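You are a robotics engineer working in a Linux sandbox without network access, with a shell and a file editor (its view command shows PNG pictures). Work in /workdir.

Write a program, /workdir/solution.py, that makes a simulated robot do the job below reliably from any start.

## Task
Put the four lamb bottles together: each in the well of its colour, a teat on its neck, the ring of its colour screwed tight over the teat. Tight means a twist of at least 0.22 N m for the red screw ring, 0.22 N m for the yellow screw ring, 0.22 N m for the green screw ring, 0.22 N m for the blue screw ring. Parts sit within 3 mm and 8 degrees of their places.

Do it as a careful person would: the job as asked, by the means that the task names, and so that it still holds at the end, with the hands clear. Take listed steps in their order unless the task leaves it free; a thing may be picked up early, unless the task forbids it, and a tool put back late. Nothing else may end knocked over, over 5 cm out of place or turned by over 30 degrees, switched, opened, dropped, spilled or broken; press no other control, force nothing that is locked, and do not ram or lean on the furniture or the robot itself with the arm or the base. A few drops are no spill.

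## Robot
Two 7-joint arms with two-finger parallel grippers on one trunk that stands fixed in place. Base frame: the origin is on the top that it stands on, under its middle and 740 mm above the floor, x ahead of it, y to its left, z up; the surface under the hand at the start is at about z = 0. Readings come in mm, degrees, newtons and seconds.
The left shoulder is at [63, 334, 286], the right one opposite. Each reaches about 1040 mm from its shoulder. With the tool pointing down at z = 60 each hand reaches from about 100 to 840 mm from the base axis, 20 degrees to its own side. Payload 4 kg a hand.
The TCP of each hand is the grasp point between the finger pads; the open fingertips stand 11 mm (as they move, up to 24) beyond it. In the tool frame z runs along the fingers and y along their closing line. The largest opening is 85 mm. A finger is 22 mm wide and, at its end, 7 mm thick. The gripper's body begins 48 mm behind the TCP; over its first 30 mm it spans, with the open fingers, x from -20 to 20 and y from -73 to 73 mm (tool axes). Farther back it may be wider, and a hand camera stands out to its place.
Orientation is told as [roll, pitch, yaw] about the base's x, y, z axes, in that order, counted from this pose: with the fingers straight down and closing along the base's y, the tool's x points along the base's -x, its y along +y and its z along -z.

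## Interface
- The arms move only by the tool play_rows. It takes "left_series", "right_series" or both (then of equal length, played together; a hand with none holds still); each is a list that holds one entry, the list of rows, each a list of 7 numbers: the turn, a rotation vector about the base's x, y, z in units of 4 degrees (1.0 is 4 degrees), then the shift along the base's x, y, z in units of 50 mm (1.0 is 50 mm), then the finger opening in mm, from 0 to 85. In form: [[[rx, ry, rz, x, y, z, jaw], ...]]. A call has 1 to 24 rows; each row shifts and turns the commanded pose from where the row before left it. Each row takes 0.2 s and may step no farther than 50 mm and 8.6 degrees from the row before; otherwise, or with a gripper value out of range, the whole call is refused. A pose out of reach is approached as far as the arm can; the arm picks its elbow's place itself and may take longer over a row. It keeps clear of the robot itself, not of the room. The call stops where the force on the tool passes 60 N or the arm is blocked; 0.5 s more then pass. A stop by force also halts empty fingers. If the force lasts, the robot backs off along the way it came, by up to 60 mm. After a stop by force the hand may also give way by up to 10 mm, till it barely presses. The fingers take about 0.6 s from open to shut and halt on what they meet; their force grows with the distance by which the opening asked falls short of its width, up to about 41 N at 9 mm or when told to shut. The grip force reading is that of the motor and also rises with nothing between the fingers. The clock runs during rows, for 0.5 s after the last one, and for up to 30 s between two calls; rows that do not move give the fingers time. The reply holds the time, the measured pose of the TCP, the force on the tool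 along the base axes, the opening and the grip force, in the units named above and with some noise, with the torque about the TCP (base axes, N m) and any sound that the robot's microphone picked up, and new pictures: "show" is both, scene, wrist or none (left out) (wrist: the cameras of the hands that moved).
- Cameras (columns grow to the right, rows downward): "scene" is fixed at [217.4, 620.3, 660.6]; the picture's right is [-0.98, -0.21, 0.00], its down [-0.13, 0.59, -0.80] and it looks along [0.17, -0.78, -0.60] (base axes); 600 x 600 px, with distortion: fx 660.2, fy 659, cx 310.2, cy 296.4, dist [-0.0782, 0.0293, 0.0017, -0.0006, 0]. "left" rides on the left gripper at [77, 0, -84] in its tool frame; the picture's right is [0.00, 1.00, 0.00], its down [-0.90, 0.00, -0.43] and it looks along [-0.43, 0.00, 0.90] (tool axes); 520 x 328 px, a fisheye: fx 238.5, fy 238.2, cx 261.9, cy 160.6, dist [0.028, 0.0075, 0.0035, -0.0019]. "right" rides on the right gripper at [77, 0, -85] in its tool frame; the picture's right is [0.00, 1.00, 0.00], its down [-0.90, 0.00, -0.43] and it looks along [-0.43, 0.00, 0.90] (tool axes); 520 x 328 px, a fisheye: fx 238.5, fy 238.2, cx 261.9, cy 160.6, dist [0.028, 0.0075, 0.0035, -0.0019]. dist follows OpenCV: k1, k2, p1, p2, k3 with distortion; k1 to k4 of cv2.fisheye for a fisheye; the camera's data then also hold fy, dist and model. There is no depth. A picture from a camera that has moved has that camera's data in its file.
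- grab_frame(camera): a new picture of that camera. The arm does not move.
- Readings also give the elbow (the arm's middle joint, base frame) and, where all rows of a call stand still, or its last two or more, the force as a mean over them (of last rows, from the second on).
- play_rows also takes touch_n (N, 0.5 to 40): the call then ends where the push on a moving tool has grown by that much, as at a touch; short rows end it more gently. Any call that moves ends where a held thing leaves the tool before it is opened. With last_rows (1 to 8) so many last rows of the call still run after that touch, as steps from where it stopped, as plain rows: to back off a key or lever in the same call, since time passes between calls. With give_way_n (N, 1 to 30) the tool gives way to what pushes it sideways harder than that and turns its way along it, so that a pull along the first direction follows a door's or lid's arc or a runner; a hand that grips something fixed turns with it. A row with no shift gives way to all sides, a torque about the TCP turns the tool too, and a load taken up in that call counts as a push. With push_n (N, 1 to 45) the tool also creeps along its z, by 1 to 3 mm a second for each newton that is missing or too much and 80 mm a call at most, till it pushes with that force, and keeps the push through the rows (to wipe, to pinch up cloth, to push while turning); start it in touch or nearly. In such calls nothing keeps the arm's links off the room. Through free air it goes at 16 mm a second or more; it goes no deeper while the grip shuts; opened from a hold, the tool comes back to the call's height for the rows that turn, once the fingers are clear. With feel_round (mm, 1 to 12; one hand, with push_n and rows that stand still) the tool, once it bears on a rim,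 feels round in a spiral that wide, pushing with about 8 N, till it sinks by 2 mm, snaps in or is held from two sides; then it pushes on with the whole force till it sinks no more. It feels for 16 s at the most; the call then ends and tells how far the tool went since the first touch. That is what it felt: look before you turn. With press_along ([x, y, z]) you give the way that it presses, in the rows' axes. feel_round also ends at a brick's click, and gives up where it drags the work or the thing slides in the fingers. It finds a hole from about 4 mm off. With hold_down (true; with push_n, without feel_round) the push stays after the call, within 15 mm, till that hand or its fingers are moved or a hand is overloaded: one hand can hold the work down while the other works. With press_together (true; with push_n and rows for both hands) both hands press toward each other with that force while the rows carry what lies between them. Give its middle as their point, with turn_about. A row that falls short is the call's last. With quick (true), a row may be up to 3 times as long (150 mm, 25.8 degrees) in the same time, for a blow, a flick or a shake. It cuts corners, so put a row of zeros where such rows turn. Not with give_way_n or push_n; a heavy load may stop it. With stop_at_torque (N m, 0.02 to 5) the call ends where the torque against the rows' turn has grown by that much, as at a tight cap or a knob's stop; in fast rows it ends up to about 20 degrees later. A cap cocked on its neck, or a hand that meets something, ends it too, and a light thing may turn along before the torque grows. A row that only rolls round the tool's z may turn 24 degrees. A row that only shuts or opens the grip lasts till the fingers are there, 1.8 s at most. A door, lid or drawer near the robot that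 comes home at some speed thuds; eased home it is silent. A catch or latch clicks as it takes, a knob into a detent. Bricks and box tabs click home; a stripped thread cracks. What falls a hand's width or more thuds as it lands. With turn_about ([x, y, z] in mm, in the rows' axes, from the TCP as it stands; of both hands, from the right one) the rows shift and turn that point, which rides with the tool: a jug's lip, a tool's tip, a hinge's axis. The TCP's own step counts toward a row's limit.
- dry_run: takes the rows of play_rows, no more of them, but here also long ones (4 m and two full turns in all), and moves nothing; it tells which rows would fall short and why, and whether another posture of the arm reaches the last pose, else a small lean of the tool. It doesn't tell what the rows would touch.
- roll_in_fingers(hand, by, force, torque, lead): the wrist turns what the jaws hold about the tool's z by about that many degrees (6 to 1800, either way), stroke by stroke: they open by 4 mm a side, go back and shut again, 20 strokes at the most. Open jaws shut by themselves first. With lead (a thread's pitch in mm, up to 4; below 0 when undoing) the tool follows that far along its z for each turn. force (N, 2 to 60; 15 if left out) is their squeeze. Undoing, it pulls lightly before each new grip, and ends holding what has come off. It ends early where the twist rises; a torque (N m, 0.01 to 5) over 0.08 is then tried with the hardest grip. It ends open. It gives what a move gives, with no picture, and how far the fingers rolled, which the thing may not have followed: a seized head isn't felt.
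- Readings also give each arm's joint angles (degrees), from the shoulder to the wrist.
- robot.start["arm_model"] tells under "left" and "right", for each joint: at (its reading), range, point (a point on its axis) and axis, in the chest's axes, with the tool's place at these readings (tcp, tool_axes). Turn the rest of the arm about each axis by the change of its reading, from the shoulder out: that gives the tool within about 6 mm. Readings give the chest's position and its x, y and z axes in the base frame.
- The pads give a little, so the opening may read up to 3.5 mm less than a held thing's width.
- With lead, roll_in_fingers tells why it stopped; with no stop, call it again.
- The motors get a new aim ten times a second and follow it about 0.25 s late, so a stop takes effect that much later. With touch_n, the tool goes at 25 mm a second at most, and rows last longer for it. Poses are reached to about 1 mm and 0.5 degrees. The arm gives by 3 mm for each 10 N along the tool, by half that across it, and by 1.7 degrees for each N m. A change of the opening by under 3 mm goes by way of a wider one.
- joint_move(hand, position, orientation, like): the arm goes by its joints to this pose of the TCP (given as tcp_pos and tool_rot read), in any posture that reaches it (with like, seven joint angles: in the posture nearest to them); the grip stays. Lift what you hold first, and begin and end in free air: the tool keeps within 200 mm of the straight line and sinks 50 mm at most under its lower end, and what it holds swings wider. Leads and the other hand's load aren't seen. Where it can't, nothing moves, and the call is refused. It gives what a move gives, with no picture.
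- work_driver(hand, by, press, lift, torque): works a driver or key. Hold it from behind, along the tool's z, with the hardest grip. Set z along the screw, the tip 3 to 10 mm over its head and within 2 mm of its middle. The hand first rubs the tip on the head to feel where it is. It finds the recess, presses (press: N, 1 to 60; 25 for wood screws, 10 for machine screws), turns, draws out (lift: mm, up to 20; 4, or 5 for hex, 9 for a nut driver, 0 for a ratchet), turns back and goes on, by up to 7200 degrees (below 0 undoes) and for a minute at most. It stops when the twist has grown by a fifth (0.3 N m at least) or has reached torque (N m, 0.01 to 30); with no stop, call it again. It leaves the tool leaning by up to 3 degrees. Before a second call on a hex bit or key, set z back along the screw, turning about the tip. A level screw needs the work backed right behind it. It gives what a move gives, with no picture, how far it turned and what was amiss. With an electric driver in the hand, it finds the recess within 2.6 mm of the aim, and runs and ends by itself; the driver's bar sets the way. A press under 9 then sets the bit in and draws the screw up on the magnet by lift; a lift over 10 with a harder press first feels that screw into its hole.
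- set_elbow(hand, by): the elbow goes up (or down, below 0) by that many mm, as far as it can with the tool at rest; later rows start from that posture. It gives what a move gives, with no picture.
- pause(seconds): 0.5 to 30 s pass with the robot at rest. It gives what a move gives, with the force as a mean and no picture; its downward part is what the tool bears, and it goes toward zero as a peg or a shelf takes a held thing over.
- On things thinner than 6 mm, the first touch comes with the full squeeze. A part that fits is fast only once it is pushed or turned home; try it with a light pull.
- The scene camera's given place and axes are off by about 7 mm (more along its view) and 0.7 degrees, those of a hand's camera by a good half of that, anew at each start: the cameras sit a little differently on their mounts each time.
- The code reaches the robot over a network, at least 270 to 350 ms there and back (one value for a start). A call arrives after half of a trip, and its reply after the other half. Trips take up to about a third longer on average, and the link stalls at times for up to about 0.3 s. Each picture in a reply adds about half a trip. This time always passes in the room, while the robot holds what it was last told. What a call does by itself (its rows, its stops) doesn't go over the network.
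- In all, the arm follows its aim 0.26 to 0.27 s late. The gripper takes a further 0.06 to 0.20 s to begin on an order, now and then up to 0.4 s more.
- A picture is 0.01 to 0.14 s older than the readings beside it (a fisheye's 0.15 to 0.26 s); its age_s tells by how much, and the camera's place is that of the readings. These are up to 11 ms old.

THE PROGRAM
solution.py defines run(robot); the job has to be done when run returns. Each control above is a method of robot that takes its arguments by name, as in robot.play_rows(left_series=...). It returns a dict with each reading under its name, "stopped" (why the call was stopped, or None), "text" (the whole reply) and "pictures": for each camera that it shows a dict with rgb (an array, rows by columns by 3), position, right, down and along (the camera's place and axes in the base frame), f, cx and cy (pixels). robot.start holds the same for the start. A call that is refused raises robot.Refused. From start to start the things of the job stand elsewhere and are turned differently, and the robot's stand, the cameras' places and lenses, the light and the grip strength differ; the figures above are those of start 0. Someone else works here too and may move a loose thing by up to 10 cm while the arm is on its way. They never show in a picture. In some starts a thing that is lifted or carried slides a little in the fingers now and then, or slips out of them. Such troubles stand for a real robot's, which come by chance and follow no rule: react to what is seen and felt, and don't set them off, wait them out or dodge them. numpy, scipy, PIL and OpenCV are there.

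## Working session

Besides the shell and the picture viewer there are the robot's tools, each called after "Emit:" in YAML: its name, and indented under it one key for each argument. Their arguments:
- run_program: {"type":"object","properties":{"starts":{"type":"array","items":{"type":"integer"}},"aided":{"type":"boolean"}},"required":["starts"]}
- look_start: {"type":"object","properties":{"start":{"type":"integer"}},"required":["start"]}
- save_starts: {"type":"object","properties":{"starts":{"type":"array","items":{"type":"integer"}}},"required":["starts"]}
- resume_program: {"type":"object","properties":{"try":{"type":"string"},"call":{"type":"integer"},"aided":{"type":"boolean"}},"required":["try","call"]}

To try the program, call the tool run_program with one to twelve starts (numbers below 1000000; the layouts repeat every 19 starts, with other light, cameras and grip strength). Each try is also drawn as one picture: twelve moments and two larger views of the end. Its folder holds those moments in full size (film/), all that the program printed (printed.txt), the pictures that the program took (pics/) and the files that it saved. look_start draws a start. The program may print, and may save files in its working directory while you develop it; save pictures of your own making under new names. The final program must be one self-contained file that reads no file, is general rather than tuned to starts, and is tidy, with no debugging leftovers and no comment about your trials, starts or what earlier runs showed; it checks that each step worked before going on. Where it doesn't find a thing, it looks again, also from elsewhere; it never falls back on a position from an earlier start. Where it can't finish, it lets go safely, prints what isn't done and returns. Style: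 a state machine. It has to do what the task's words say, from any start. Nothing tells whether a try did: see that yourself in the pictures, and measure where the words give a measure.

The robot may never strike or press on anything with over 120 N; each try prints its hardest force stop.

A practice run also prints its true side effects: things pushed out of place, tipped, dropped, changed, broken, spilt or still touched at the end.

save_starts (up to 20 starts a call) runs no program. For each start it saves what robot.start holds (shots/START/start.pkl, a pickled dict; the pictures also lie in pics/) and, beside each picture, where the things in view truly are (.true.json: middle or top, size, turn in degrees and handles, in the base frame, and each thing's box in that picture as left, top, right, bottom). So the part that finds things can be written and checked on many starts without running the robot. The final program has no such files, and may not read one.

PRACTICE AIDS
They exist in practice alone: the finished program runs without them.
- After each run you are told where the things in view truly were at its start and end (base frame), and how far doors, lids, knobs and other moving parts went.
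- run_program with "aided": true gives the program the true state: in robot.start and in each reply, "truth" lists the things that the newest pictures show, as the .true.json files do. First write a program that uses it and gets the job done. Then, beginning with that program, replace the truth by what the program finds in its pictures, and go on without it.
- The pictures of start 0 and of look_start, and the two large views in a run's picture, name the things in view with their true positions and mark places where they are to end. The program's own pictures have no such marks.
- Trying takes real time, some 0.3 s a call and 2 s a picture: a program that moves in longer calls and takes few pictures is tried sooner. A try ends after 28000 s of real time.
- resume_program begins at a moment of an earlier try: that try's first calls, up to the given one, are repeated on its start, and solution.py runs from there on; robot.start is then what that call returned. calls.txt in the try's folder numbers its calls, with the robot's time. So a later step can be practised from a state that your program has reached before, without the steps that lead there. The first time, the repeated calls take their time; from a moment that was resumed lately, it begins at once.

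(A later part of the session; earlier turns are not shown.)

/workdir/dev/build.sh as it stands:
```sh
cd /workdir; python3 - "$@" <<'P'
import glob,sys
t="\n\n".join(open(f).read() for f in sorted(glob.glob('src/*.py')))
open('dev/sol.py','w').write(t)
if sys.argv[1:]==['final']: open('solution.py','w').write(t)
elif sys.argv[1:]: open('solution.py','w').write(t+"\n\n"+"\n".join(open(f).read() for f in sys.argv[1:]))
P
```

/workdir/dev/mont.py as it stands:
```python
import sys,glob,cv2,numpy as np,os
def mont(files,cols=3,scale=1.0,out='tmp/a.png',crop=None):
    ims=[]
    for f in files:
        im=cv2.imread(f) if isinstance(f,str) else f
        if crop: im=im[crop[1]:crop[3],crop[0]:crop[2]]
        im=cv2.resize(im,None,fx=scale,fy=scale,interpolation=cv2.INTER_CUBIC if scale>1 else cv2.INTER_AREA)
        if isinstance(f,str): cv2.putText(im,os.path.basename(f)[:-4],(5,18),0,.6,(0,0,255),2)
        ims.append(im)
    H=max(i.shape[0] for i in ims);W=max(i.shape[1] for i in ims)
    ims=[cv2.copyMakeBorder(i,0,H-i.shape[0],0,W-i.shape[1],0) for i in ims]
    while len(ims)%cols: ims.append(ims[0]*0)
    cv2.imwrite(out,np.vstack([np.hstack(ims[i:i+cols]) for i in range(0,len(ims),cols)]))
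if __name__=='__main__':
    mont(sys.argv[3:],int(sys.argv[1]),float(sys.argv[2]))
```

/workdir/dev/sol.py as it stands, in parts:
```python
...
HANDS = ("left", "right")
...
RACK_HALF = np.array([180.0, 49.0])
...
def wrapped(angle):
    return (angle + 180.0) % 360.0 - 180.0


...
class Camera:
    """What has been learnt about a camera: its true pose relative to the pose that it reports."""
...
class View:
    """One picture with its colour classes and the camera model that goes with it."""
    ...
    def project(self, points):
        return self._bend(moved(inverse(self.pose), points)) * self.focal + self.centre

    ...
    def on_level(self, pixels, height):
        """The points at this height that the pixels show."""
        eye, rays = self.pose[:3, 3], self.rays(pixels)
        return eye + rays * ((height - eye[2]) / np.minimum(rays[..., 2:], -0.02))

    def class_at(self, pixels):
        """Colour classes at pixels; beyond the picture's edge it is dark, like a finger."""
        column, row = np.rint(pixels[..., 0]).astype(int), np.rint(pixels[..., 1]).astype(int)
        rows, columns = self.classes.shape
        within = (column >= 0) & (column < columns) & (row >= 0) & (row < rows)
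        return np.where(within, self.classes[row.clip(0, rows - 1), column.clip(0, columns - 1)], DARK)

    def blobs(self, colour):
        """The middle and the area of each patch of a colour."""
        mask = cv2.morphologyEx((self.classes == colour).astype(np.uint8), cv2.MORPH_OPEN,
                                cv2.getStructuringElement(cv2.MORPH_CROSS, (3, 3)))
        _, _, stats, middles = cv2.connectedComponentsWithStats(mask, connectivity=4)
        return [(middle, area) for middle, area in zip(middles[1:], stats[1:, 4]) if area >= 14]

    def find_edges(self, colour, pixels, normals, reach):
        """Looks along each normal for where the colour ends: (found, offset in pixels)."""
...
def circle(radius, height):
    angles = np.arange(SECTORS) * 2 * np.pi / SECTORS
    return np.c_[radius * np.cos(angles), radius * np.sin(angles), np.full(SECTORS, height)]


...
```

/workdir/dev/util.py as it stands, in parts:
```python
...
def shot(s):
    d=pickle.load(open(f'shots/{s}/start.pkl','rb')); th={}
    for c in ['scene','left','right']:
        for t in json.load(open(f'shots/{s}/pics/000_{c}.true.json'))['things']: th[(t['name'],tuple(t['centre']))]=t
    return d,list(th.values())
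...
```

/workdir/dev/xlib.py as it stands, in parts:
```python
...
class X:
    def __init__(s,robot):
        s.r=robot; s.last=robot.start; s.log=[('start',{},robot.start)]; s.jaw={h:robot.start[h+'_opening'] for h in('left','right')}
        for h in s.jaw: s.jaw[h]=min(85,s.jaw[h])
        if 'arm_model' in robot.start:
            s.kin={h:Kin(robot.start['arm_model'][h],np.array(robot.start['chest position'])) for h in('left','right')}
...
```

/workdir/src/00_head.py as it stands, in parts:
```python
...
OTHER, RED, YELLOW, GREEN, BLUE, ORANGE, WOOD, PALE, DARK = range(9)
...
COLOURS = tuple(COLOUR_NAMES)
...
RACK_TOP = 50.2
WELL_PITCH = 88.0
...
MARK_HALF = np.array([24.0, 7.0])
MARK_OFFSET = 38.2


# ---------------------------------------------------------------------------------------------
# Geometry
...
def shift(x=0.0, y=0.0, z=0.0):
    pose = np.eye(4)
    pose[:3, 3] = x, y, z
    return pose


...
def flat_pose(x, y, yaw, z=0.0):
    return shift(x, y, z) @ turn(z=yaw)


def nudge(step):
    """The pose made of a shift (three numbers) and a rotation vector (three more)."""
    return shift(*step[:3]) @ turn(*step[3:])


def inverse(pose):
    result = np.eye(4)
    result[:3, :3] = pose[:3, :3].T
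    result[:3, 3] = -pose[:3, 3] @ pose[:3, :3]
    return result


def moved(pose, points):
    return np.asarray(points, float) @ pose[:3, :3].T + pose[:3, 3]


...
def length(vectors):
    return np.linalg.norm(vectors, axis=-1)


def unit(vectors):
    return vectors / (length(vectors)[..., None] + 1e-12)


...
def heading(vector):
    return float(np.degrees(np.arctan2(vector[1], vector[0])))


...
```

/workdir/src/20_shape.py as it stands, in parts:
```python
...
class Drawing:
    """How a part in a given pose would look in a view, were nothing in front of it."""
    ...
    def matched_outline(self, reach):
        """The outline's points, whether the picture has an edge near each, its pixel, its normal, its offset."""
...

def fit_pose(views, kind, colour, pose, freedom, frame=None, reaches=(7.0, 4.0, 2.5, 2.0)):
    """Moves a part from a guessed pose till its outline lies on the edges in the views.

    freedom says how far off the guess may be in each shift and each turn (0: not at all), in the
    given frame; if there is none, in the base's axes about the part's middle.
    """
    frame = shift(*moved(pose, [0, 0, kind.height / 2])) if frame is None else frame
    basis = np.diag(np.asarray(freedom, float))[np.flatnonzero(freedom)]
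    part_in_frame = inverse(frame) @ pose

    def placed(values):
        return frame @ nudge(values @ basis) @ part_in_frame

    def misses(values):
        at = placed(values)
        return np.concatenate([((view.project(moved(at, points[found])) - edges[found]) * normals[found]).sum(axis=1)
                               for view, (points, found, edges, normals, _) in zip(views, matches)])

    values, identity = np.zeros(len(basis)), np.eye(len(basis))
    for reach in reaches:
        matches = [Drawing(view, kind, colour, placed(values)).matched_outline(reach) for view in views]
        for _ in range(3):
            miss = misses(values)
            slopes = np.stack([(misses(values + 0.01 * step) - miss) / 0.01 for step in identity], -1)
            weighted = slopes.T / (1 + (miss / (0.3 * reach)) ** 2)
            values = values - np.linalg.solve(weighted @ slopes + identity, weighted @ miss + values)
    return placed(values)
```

View /workdir/tmp/a.png

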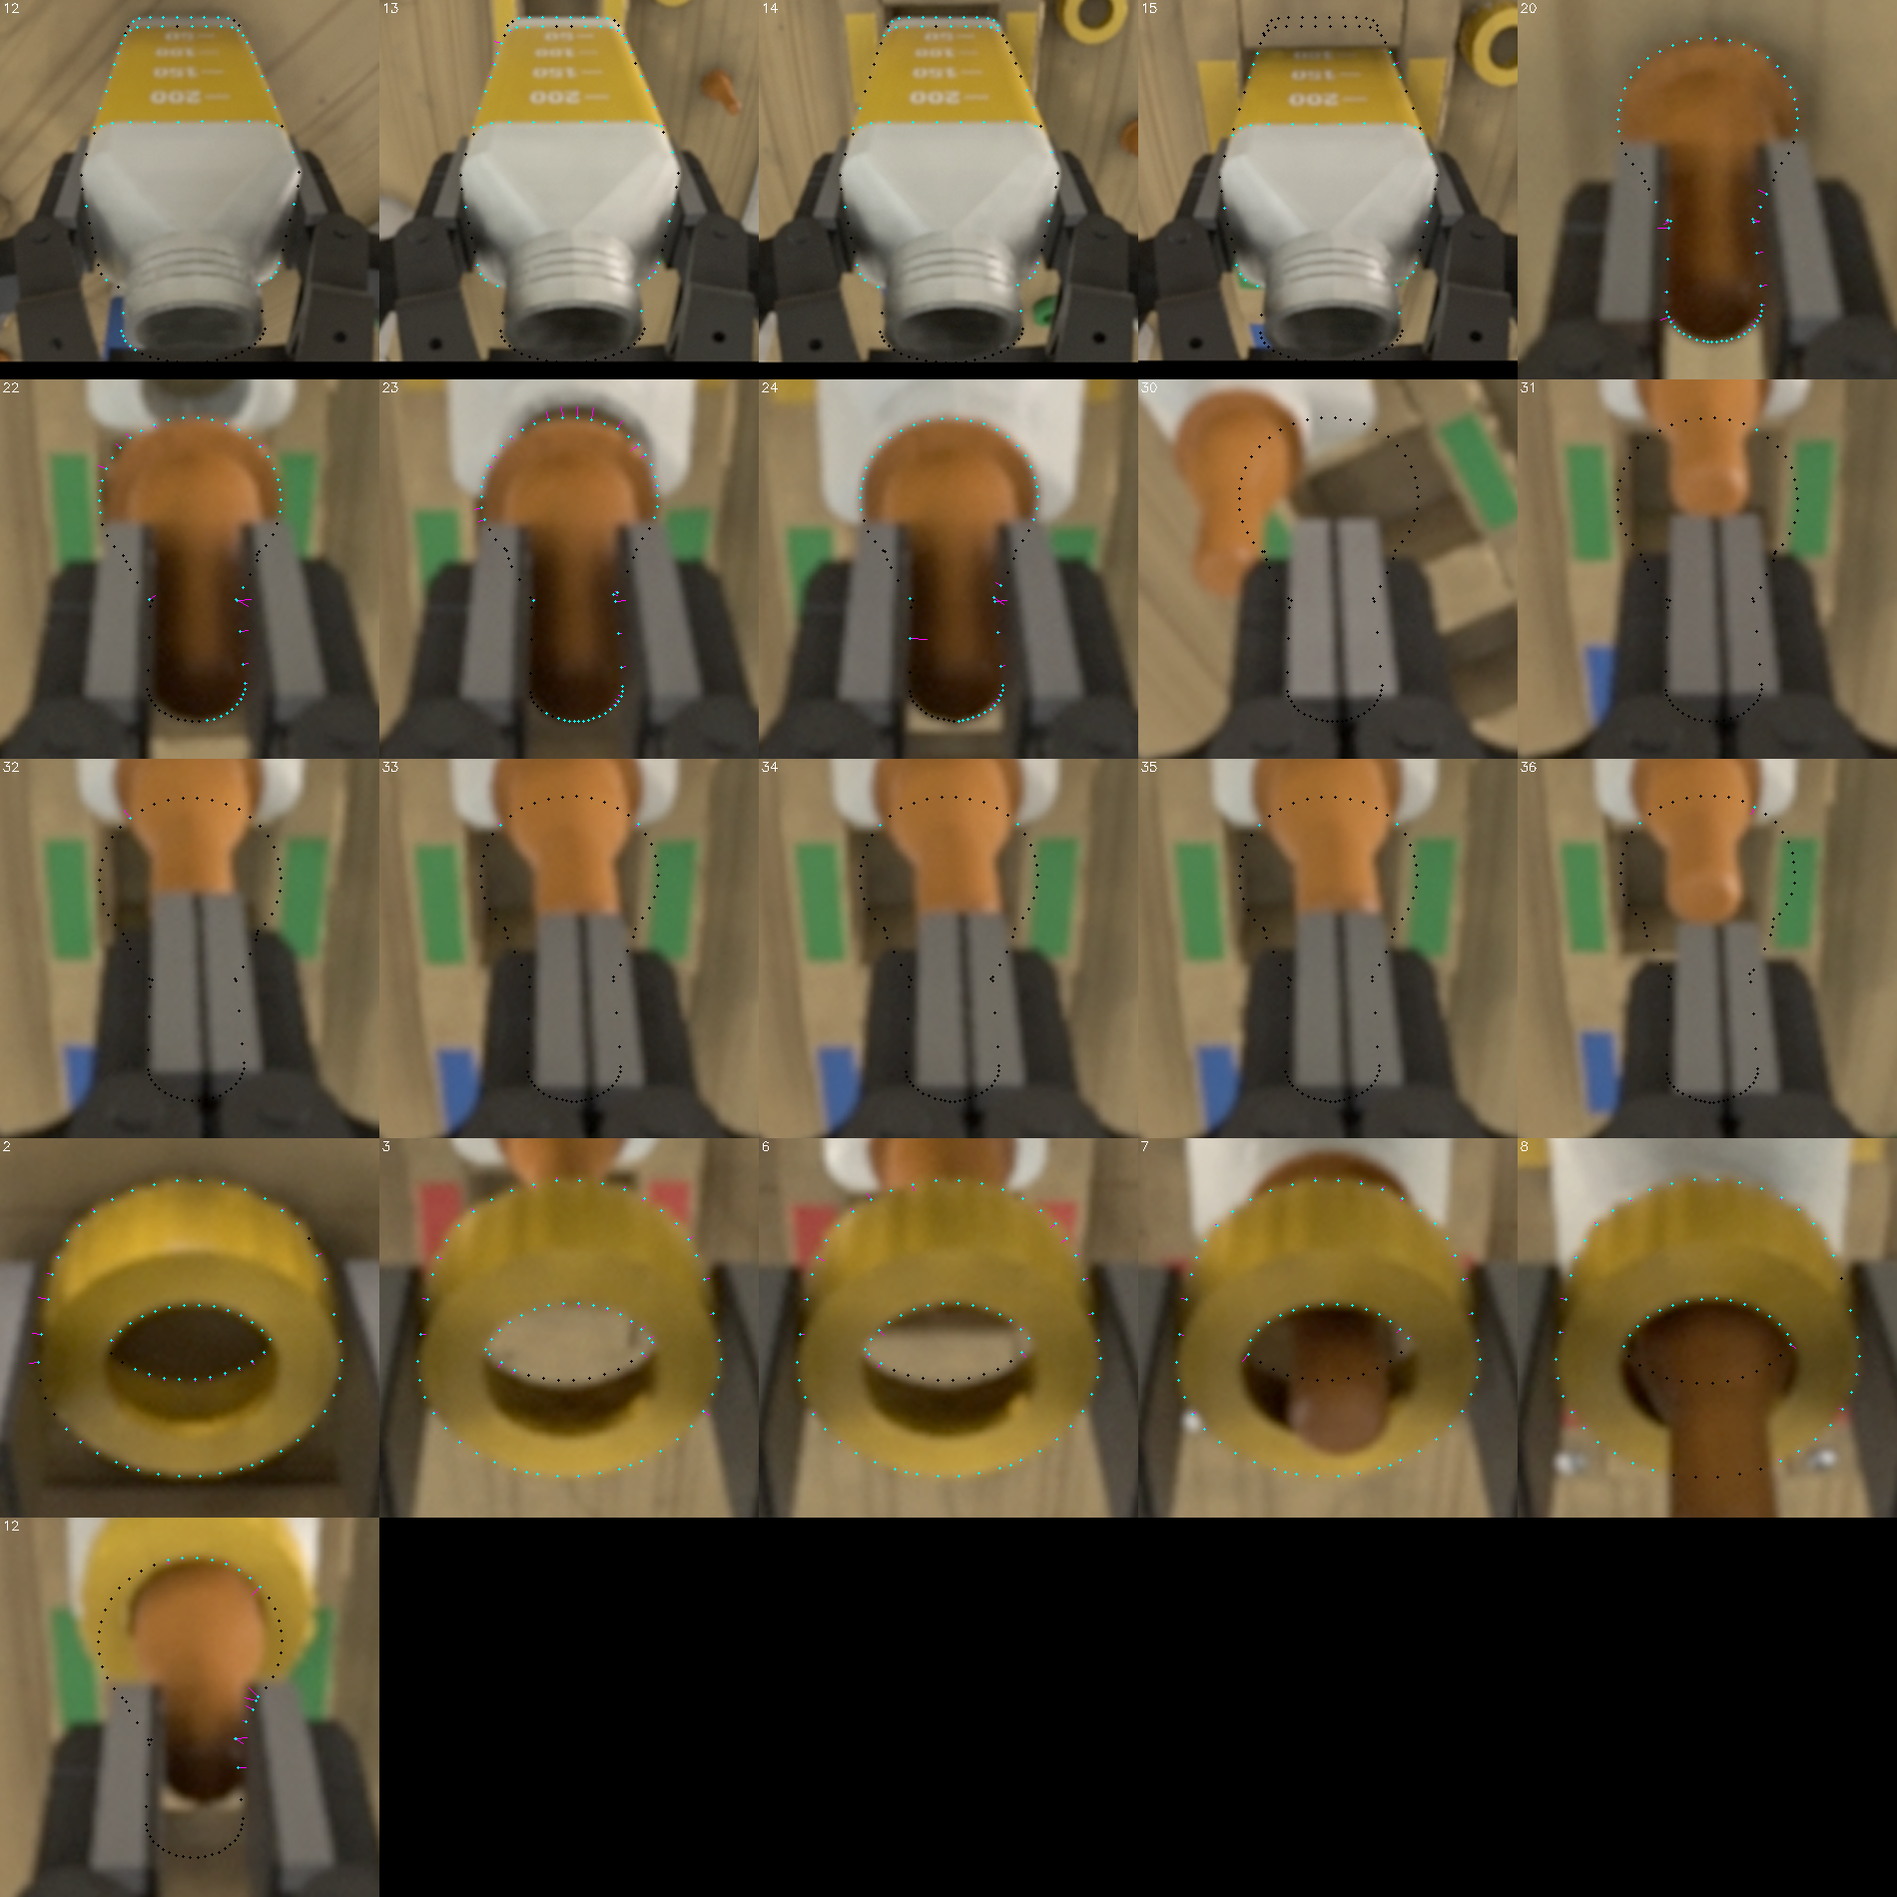

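View /workdir/tmp/b.png

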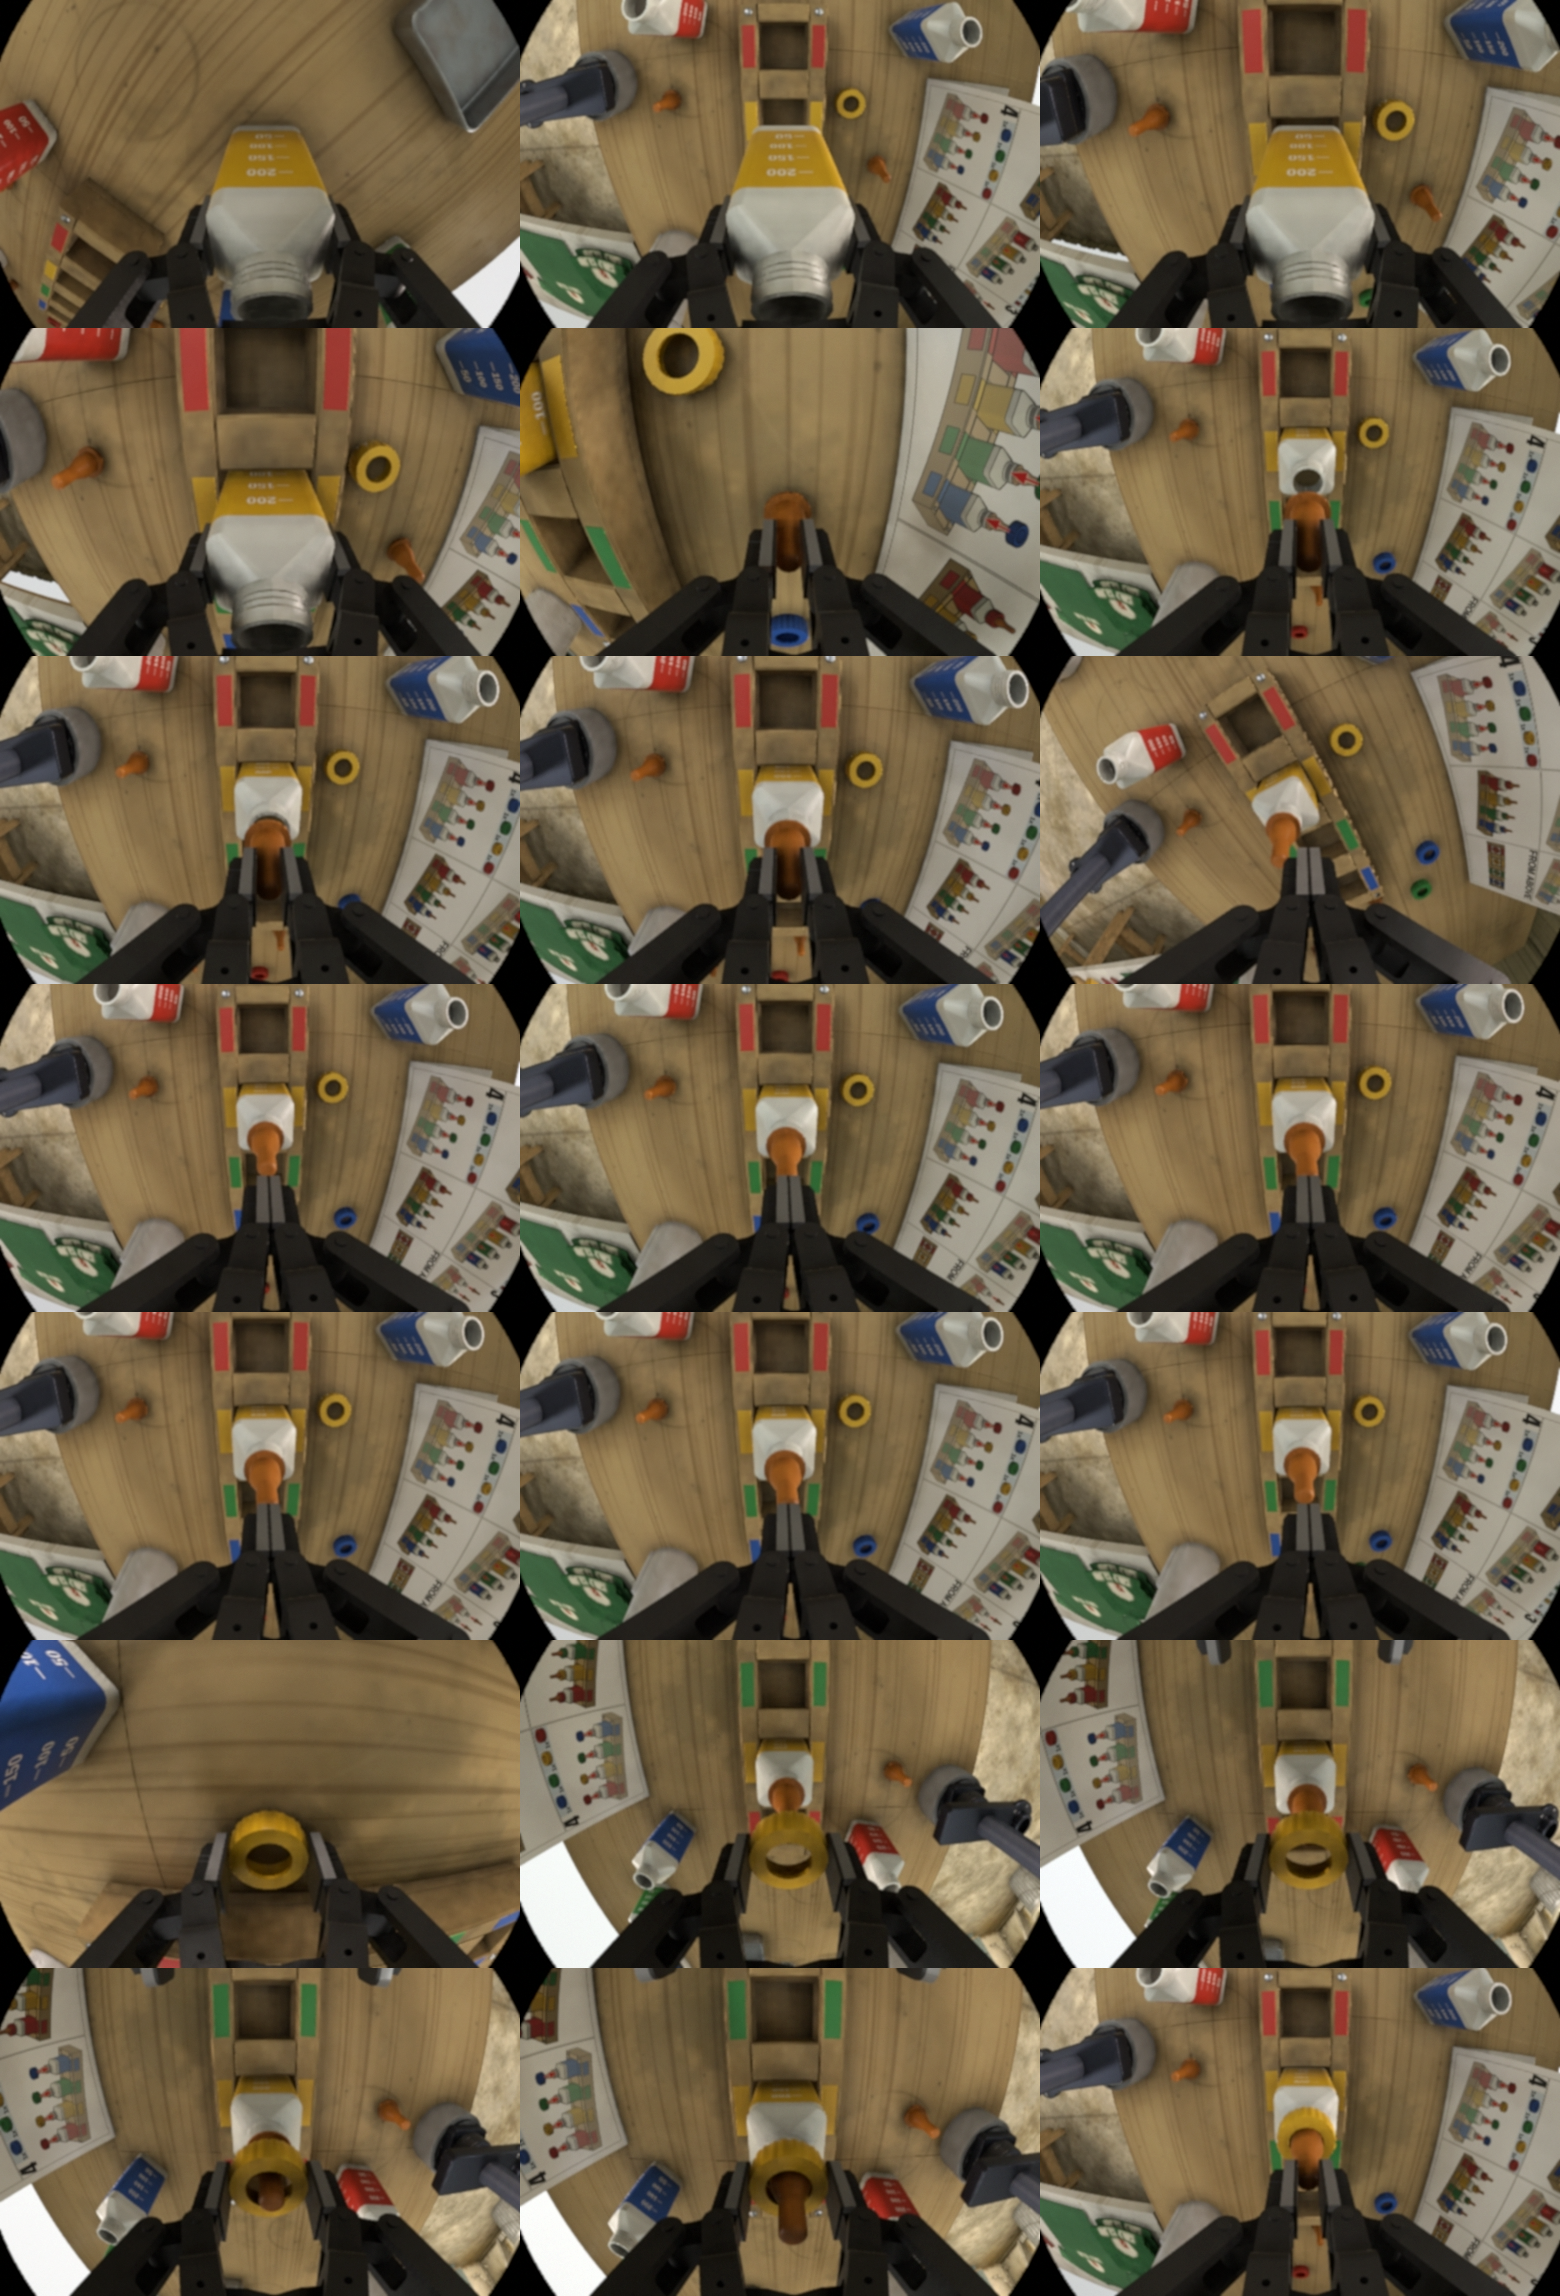

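```bash
cd /workdir && cat > src/30_rack.py <<'E'
# ---------------------------------------------------------------------------------------------
# The rack: found by the eight painted marks beside its wells, which also calibrate the cameras
# ---------------------------------------------------------------------------------------------

def well_x(colour):
    return (COLOURS.index(colour) - 1.5) * WELL_PITCH


def mark_middles(colour):
    return np.array([[well_x(colour), side * MARK_OFFSET, RACK_TOP] for side in (-1, 1)])


def mark_outline(colour):
    """Points on the borders of a colour's two marks, with the ways along and out of the border."""
    border = [((along, side), (0, side)) for side in (-1, 1) for along in (-0.75, -0.25, 0.25, 0.75)]
    border += [((side, across), (side, 0)) for side in (-1, 1) for across in (-0.4, 0.0, 0.4)]
    places, outward = np.pad(np.array(border, float), ((0, 0), (0, 0), (0, 1))).transpose(1, 0, 2)
    points = np.concatenate([middle + places * [*MARK_HALF, 0] for middle in mark_middles(colour)])
    outward = np.tile(outward, (2, 1))
    return points, np.cross(outward, [0, 0, 1]), outward


def match_marks(view, rack, reach):
    """The marks' border points that have an edge near them: points, edges, normals, offsets."""
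    matches = []
    for colour in COLOURS:
        points, along, outward = mark_outline(colour)
        pixels, beside, outside = (view.project(moved(rack, points + step)) for step in (0, along, outward))
        normals = unit((beside - pixels)[:, ::-1] * [1, -1])
        normals *= np.sign(((outside - pixels) * normals).sum(axis=1, keepdims=True))
        found, offsets = view.find_edges(colour, pixels, normals, reach)
        matches.append([values[found] for values in (points, pixels + offsets[:, None] * normals, normals, offsets)])
    return [np.concatenate(values) for values in zip(*matches)]


def marks_seen(view, rack):
    """The share of all the marks' borders that the view shows just where they should be."""
    return float((abs(match_marks(view, rack, 2.0)[3]) < 1.0).sum() / (len(COLOURS) * len(mark_outline(RED)[0])))


def fit_marks(views, rack, rack_freedom, camera_freedom, reaches=(7.0, 5.0, 3.0, 2.0)):
    """Adjusts the rack's pose and the error of the views' one camera till the marks fit; returns the pose."""
    camera = views[0].camera
    first_error = camera.error

    def placed(values):
        camera.error = first_error + values[6:]
        return rack @ nudge(values[:6])

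    def matched(values, reach):
        return [match_marks(view, placed(values), reach)[:3] for view in views]

    return fit_edges(views, placed, matched, np.r_[rack_freedom, camera_freedom], reaches)


def rack_guesses(view):
    """Rack poses that would put two of its marks on two coloured patches of the view."""
    patches = [(colour, view.on_level(middle, RACK_TOP)) for colour in COLOURS
               for middle, _ in view.blobs(colour)]
    for (first_colour, first), (second_colour, second) in itertools.combinations(patches, 2):
        if second_colour - first_colour < 2:
            continue
        for first_mark, second_mark in itertools.product(mark_middles(first_colour), mark_middles(second_colour)):
            if abs(length(second - first) / length(second_mark - first_mark) - 1) < 0.08:
                yaw = heading(second - first) - heading(second_mark - first_mark)
                yield flat_pose(*(first + second)[:2] / 2, yaw) @ shift(*-(first_mark + second_mark)[:2] / 2)


def find_rack(view):
    """The rack's likeliest pose in one view and the share of its marks that bear it out."""
    def likeness(rack):
        score = 0.0
        for colour in COLOURS:
            points, _, outward = mark_outline(colour)
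            inside, outside = (view.class_at(view.project(moved(rack, points + step * outward))) for step in (-5, 6))
            score += np.mean((inside == colour) & (outside == WOOD))
        return score

    guesses = sorted(rack_guesses(view), key=likeness)[-3:]
    fits = [fit_marks([view], guess, [10, 10, 10, 0.5, 0.5, 5], FIXED) for guess in guesses]
    return max(((flat_pose(*rack[:2, 3], heading(rack[:, 0])), marks_seen(view, rack)) for rack in fits),
               key=lambda fit: fit[1], default=(None, 0.0))
E
python3 - <<'E'
p='/workdir/src/20_shape.py'; t=open(p).read()
a=t.index('def fit_pose')
t=t[:a]+'''def fit_edges(views, placed, matched, freedom, reaches):
    """Finds the values for which a shape's outline lies on the edges in the views; returns its pose.

    placed(values) gives the pose, and matched(values, reach) the points, edges and normals of each
    view. freedom says how far from zero each value may be expected (0: not at all).
    """
    basis = np.diag(np.asarray(freedom, float))[np.flatnonzero(freedom)]

    def misses(amounts):
        pose = placed(amounts @ basis)
        return np.concatenate([((view.project(moved(pose, points)) - edges) * normals).sum(axis=1)
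                               for view, (points, edges, normals) in zip(views, matches)])

    amounts, identity = np.zeros(len(basis)), np.eye(len(basis))
    for reach in reaches:
        matches = matched(amounts @ basis, reach)
        for _ in range(3):
            miss = misses(amounts)
            slopes = np.stack([(misses(amounts + 0.01 * step) - miss) / 0.01 for step in identity], -1)
            weighted = slopes.T / (1 + (miss / (0.3 * reach)) ** 2)
            amounts = amounts - np.linalg.solve(weighted @ slopes + identity, weighted @ miss + amounts)
    return placed(amounts @ basis)


def fit_pose(views, kind, colour, pose, freedom, frame=None, reaches=(7.0, 4.0, 2.5, 2.0)):
    """Moves a part from a guessed pose till its outline lies on the edges in the views.

    It may shift and turn in the given frame; if there is none, in the base's axes about its middle.
    """
    frame = shift(*moved(pose, [0, 0, kind.height / 2])) if frame is None else frame
    part_in_frame = inverse(frame) @ pose

    def placed(values):
        return frame @ nudge(values) @ part_in_frame

    def matched(values, reach):
        outlines = [Drawing(view, kind, colour, placed(values)).matched_outline(reach) for view in views]
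        return [(points[found], edges[found], normals[found]) for points, found, edges, normals, _ in outlines]

    return fit_edges(views, placed, matched, freedom, reaches)
'''
open(p,'w').write(t)
p='/workdir/src/00_head.py'; t=open(p).read()
t=t.replace("MARK_OFFSET = 38.2\n","MARK_OFFSET = 38.2\n\nFIXED = np.zeros(6)\n")
open(p,'w').write(t)
E
sh dev/build.sh; cat > dev/t5.py <<'E'
from util import *
out={}
for s in range(19):
    d,th=shot(s); t=time.time(); res=[]
    for c in ('scene','left','right'):
        v=View(d['pictures'][c],Camera(c)); r,q=find_rack(v); res.append((q,c,r))
    print(s,'%.1fs'%(time.time()-t),' | '.join('%s %.2f %s'%(c,q,'' if r is None else np.r_[r[:2,3],heading(r[:,0])].round()) for q,c,r in res))
    out[s]=max(res,key=lambda a:a[0])
pickle.dump(out,open('tmp/racks.pkl','wb'))
E
python3 dev/t5.py
```

```text
0 0.4s scene 0.93 [249. -56. -91.] | left 0.45 [261. -55. -91.] | right 0.55 [266. -59. -90.]
1 0.3s scene 0.38 [ 277. -118.  -90.] | left 0.46 [ 267. -108.  -90.] | right 0.27 [ 338. -105.  -89.]
2 0.3s scene 0.81 [ 263. -296.  -90.] | left 0.49 [ 269. -304.  -90.] | right 0.40 [ 265. -308.  -90.]
3 0.3s scene 0.54 [262. -94. -90.] | left 0.46 [ 264. -105.  -90.] | right 0.83 [ 265. -111.  -90.]
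4 0.4s scene 0.85 [ 267. -107.  -90.] | left 0.46 [ 265. -103.  -90.] | right 0.38 [ 255. -104.  -89.]
5 0.4s scene 0.80 [ 449. -319.  135.] | left 0.80 [ 444. -325.  135.] | right 0.79 [ 444. -323.  135.]
6 0.3s scene 0.84 [277. -30. -90.] | left 0.06 [550.  51.  83.] | right 0.27 [268. -53. -90.]
7 0.3s scene 0.83 [275. -64. -90.] | left 0.61 [264. -61. -90.] | right 0.32 [342. -56. -90.]
8 0.3s scene 0.50 [ 258. -105.  -90.] | left 0.43 [ 264. -110.  -90.] | right 0.54 [ 269. -105.  -90.]
9 0.3s scene 0.35 [ 268. -103.  -90.] | left 0.83 [ 261. -110.  -90.] | right 0.83 [ 267. -106.  -90.]
10 0.3s scene 0.71 [ 254. -306.  -90.] | left 0.07 [517. 469. -73.] | right 0.54 [ 270. -309.  -90.]
11 0.3s scene 0.74 [220. -56. -90.] | left 0.04 [559. 123.  38.] | right 0.04 [493.  53.  48.]
12 0.3s scene 0.78 [ 242. -351.  -90.] | left 0.25 [ 292. -361.  -91.] | right 0.51 [ 217. -355.  -90.]
13 0.4s scene 0.90 [264. -57. -90.] | left 0.38 [268. -55. -89.] | right 0.24 [337. -55. -89.]
14 0.4s scene 0.67 [ 458.  385. -135.] | left 0.80 [ 466.  379. -135.] | right 0.81 [ 471.  375. -135.]
15 0.4s scene 0.85 [ 260. -151.  -90.] | left 0.38 [ 345. -157.  -90.] | right 0.81 [ 268. -160.  -90.]
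16 0.4s scene 0.78 [ 439. -313.  135.] | left 0.79 [ 449. -327.  135.] | right 0.78 [ 441. -330.  135.]
17 0.4s scene 0.86 [ 210. -454.  -90.] | left 0.37 [ 301. -456.  -90.] | right 0.46 [ 287. -452.  -90.]
18 0.3s scene 0.83 [ 278. -205.  -90.] | left 0.32 [ 337. -209.  -90.] | right 0.80 [ 263. -205.  -90.]
```

```bash
cd /workdir && cat > dev/t6.py <<'E'
from util import *
R=pickle.load(open('tmp/racks.pkl','rb')); ims=[]
S=0.3
for s in range(19):
    d,th=shot(s); rk=R[s][2]; inv=inverse(rk); im=np.full((330,470,3),255,np.uint8)
    def P(p): q=moved(inv,[p[0],p[1],0]); return (int(235+q[0]*S),int(165-q[1]*S))
    def box(T,h,c): cv2.polylines(im,[np.array([P(moved(T,[a*h[0],b*h[1],0])) for a,b in((1,1),(1,-1),(-1,-1),(-1,1))])],True,c,1)
    box(rk,RACK_HALF,(60,90,120)); oth=[]
    for h in HANDS: cv2.circle(im,P(np.array(d['arm_model'][h]['point'][0])),int(46*S),(128,128,128),-1)
    cv2.circle(im,P([0,0]),int(50*S),(50,50,50),-1)
    for t in th:
        n=t['name'].split(); c={'red':(0,0,255),'yellow':(0,200,220),'green':(0,160,0),'blue':(255,0,0),'rubber':(0,120,255)}.get(n[0],(0,0,0))
        if n[-1] in('teat','ring') and t['size'][0] in(30,41): cv2.circle(im,P(t['centre']),int(t['size'][0]/2*S),c,-1 if n[-1]=='teat' else 2)
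        else:
            box(flat_pose(*t['centre'][:2],t['yaw']),np.array(t['size'])/2,c if n[-1]=='bottle' else (0,0,0))
            if n[-1]!='bottle': oth.append('%s %s %s %d'%(t['name'],moved(inv,t['centre'])[:2].round().astype(int),np.array(t['size']).astype(int),wrapped(t['yaw']-heading(rk[:,0]))))
    print(s,'; '.join(oth))
    cv2.putText(im,str(s),(3,20),0,.7,(0,0,0),2); im[-1]=0; im[:,-1]=0; ims.append(im)
mont(ims,4)
E
python3 dev/t6.py
```

```text
0 bottle leaflet [ 64 354] [420 193 265] -8
1 bottle leaflet [-119  303] [420 193 265] -1; scrap tray [-518  101] [130 110  30] 0
2 bottle leaflet [ 36 348] [420 193 265] 3; scrap tray [-506  108] [130 110  30] 0
3 bottle leaflet [-22 346] [420 193 265] -8
4 bottle leaflet [102 311] [420 193 265] 1; scrap tray [-517  105] [130 110  30] 0
5 bottle leaflet [-30 333] [420 193 265] 7
6 bottle leaflet [ -3 251] [420 193 265] -5
7 bottle leaflet [ 41 342] [420 193 265] 4; scrap tray [-524   95] [130 110  30] 0
8 bottle leaflet [ 54 354] [420 193 265] 0
9 bottle leaflet [-84 315] [420 193 265] -1
10 bottle leaflet [-53 312] [420 193 265] 3; folded green t-shirt [ 399 -453] [215 244  21] -89; scrap tray [-515  119] [130 110  30] 0; folded green t-shirt [ 391 -449] [215 244  21] -91
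11 bottle leaflet [-76 282] [420 193 265] -5
12 bottle leaflet [ 18 305] [420 193 265] -5; scrap tray [-511   81] [130 110  30] 0
13 bottle leaflet [ 82 318] [420 193 265] -1
14 bottle leaflet [ 15 298] [420 193 265] 0
15 bottle leaflet [ 72 356] [420 193 265] 6
16 bottle leaflet [-50 318] [420 193 265] 4; folded green t-shirt [ 409 -458] [215 244  21] -88; folded green t-shirt [ 400 -455] [215 244  21] -90; scrap tray [-511  105] [130 110  30] 0
17 bottle leaflet [-43 330] [420 193 265] -1; scrap tray [-513  114] [130 110  30] 0; clogged cartridge [-648  145] [52 52 80] 0
18 bottle leaflet [  6 327] [420 193 265] 2
```

View /workdir/tmp/a.png

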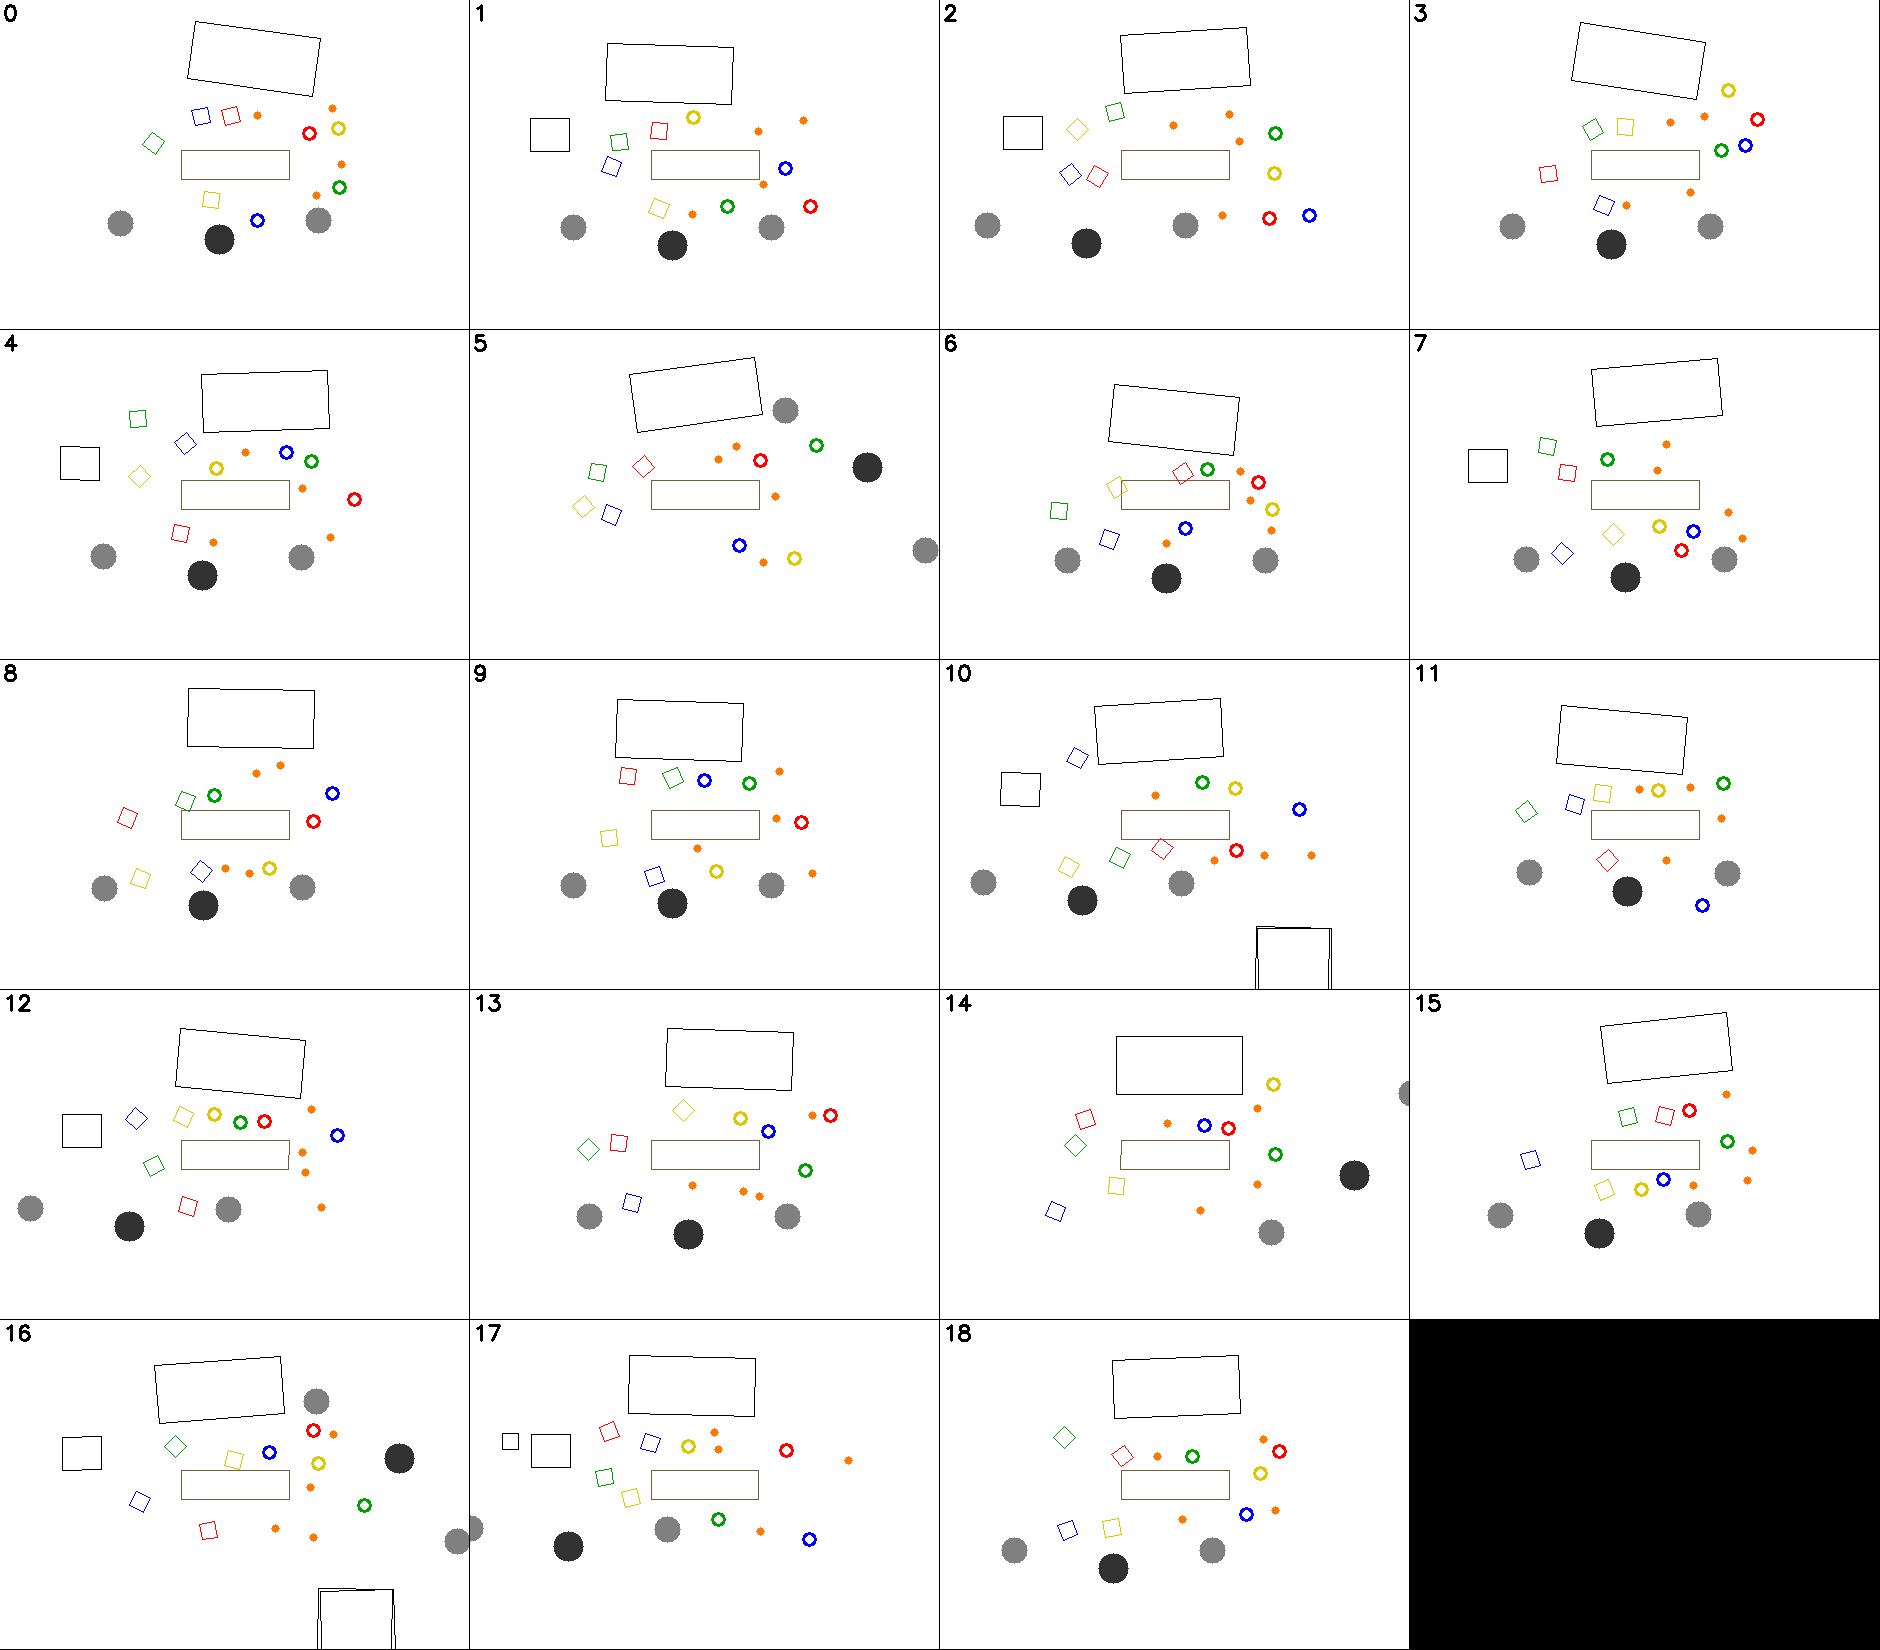

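```bash
cd /workdir && cat > dev/t7.py <<'E'
from util import *
for s in range(19):
    d,th=shot(s); print(s,sorted({t['foot_top_z'][0] for t in th}),d['chest position'],np.round(d['pictures']['scene']['position']),d['left_tcp_pos'],d['right_tcp_pos'],d['arm_model']['left']['point'][:2])
d,th=shot(6); mont([d['pictures'][c]['rgb'][...,::-1] for c in('scene','left','right')],3)
E
python3 dev/t7.py
```

```text
0 [0.0] [0.0, -0.0, 285.8] [217. 620. 661.] [459.7, -1.9, 365.4] [444.3, -506.3, 345.7] [[60.0, 330.0, -128.3], [63.4, 334.2, 0.0]]
1 [0.0] [0.0, 0.0, 285.8] [-453. -811.  936.] [443.9, 119.9, 293.8] [464.6, -282.5, 311.1] [[60.0, 330.0, -128.3], [60.7, 335.3, 0.0]]
2 [0.0] [-0.1, 0.1, 285.8] [  -85. -1056.   675.] [458.6, -34.4, 364.9] [445.8, -606.0, 258.3] [[60.0, 330.0, -128.3], [63.8, 333.8, 0.0]]
3 [0.0] [0.1, 0.1, 285.7] [-377. -860. 1045.] [459.5, -13.9, 364.8] [396.2, -372.3, 336.5] [[60.0, 330.0, -128.3], [63.5, 334.1, 0.0]]
4 [0.0] [-0.2, -0.2, 285.9] [-238.  337.  831.] [446.7, 108.6, 327.8] [440.7, -318.3, 273.5] [[60.0, 330.0, -128.3], [61.3, 335.2, 0.0]]
5 [0.0] [0.1, 0.0, 285.6] [1220. -603.  808.] [457.7, -43.6, 365.3] [400.6, -556.9, 284.5] [[60.0, 330.0, -128.3], [63.6, 334.0, 0.0]]
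6 [0.0] [0.0, -0.0, 285.8] [ -63.   64. 1132.] [541.8, -42.0, 283.7] [462.7, -550.3, 332.0] [[60.0, 330.0, -128.3], [63.0, 334.5, 0.0]]
7 [0.0] [-0.1, 0.0, 285.8] [-103.  366.  910.] [426.6, 172.2, 282.9] [468.3, -275.9, 301.5] [[60.0, 330.0, -128.3], [59.5, 335.4, 0.0]]
8 [0.0] [-0.1, 0.0, 285.9] [-568. 1131. 1008.] [458.0, 40.2, 365.1] [435.9, -379.4, 297.4] [[60.0, 330.0, -128.3], [62.8, 334.6, 0.0]]
9 [0.0] [-0.1, 0.0, 285.8] [-374. -640.  655.] [365.1, 90.8, 346.1] [377.4, -262.9, 356.7] [[60.0, 330.0, -128.3], [62.3, 334.9, 0.0]]
10 [-2.0, 0.0, 19.0] [0.0, 0.1, 285.7] [   64. -1054.   762.] [543.5, -9.5, 292.9] [62.2, -677.1, 318.3] [[60.0, 330.0, -128.3], [62.7, 334.7, 0.0]]
11 [0.0] [-0.1, 0.0, 285.7] [-144.  621.  716.] [452.9, 79.7, 319.9] [482.1, -345.2, 278.3] [[60.0, 330.0, -128.3], [61.8, 335.1, 0.0]]
12 [0.0] [-0.1, 0.1, 285.7] [-82. 383. 717.] [459.2, -25.5, 365.0] [393.7, -599.1, 351.9] [[60.0, 330.0, -128.3], [63.7, 333.9, 0.0]]
13 [0.0] [0.1, -0.1, 285.5] [-326.  529.  778.] [452.4, 82.2, 347.9] [471.0, -271.1, 290.8] [[60.0, 330.0, -128.3], [61.8, 335.1, 0.0]]
14 [0.0] [-0.1, -0.1, 285.8] [ 714. 1874. 1166.] [433.6, 466.6, 359.5] [374.2, 39.9, 339.5] [[60.0, 330.0, -128.3], [61.2, 335.2, 0.0]]
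15 [0.0] [-0.1, -0.1, 285.9] [-195.  312.  840.] [455.5, -62.6, 365.1] [376.4, -501.6, 314.9] [[60.0, 330.0, -128.3], [63.9, 333.7, 0.0]]
16 [-2.0, 0.0, 19.0] [-0.2, -0.0, 285.8] [1523. -438.  806.] [451.9, -85.7, 259.4] [432.6, -587.2, 280.1] [[60.0, 330.0, -128.3], [64.2, 333.3, 0.0]]
17 [0.0] [-0.2, 0.0, 285.7] [ -345. -1125.   849.] [459.4, -19.2, 365.2] [398.2, -489.9, 331.7] [[60.0, 330.0, -128.3], [63.1, 334.4, 0.0]]
18 [0.0] [0.1, -0.0, 285.7] [  81. -931.  722.] [452.2, -83.1, 276.8] [401.8, -525.9, 317.4] [[60.0, 330.0, -128.3], [64.2, 333.4, 0.0]]
```

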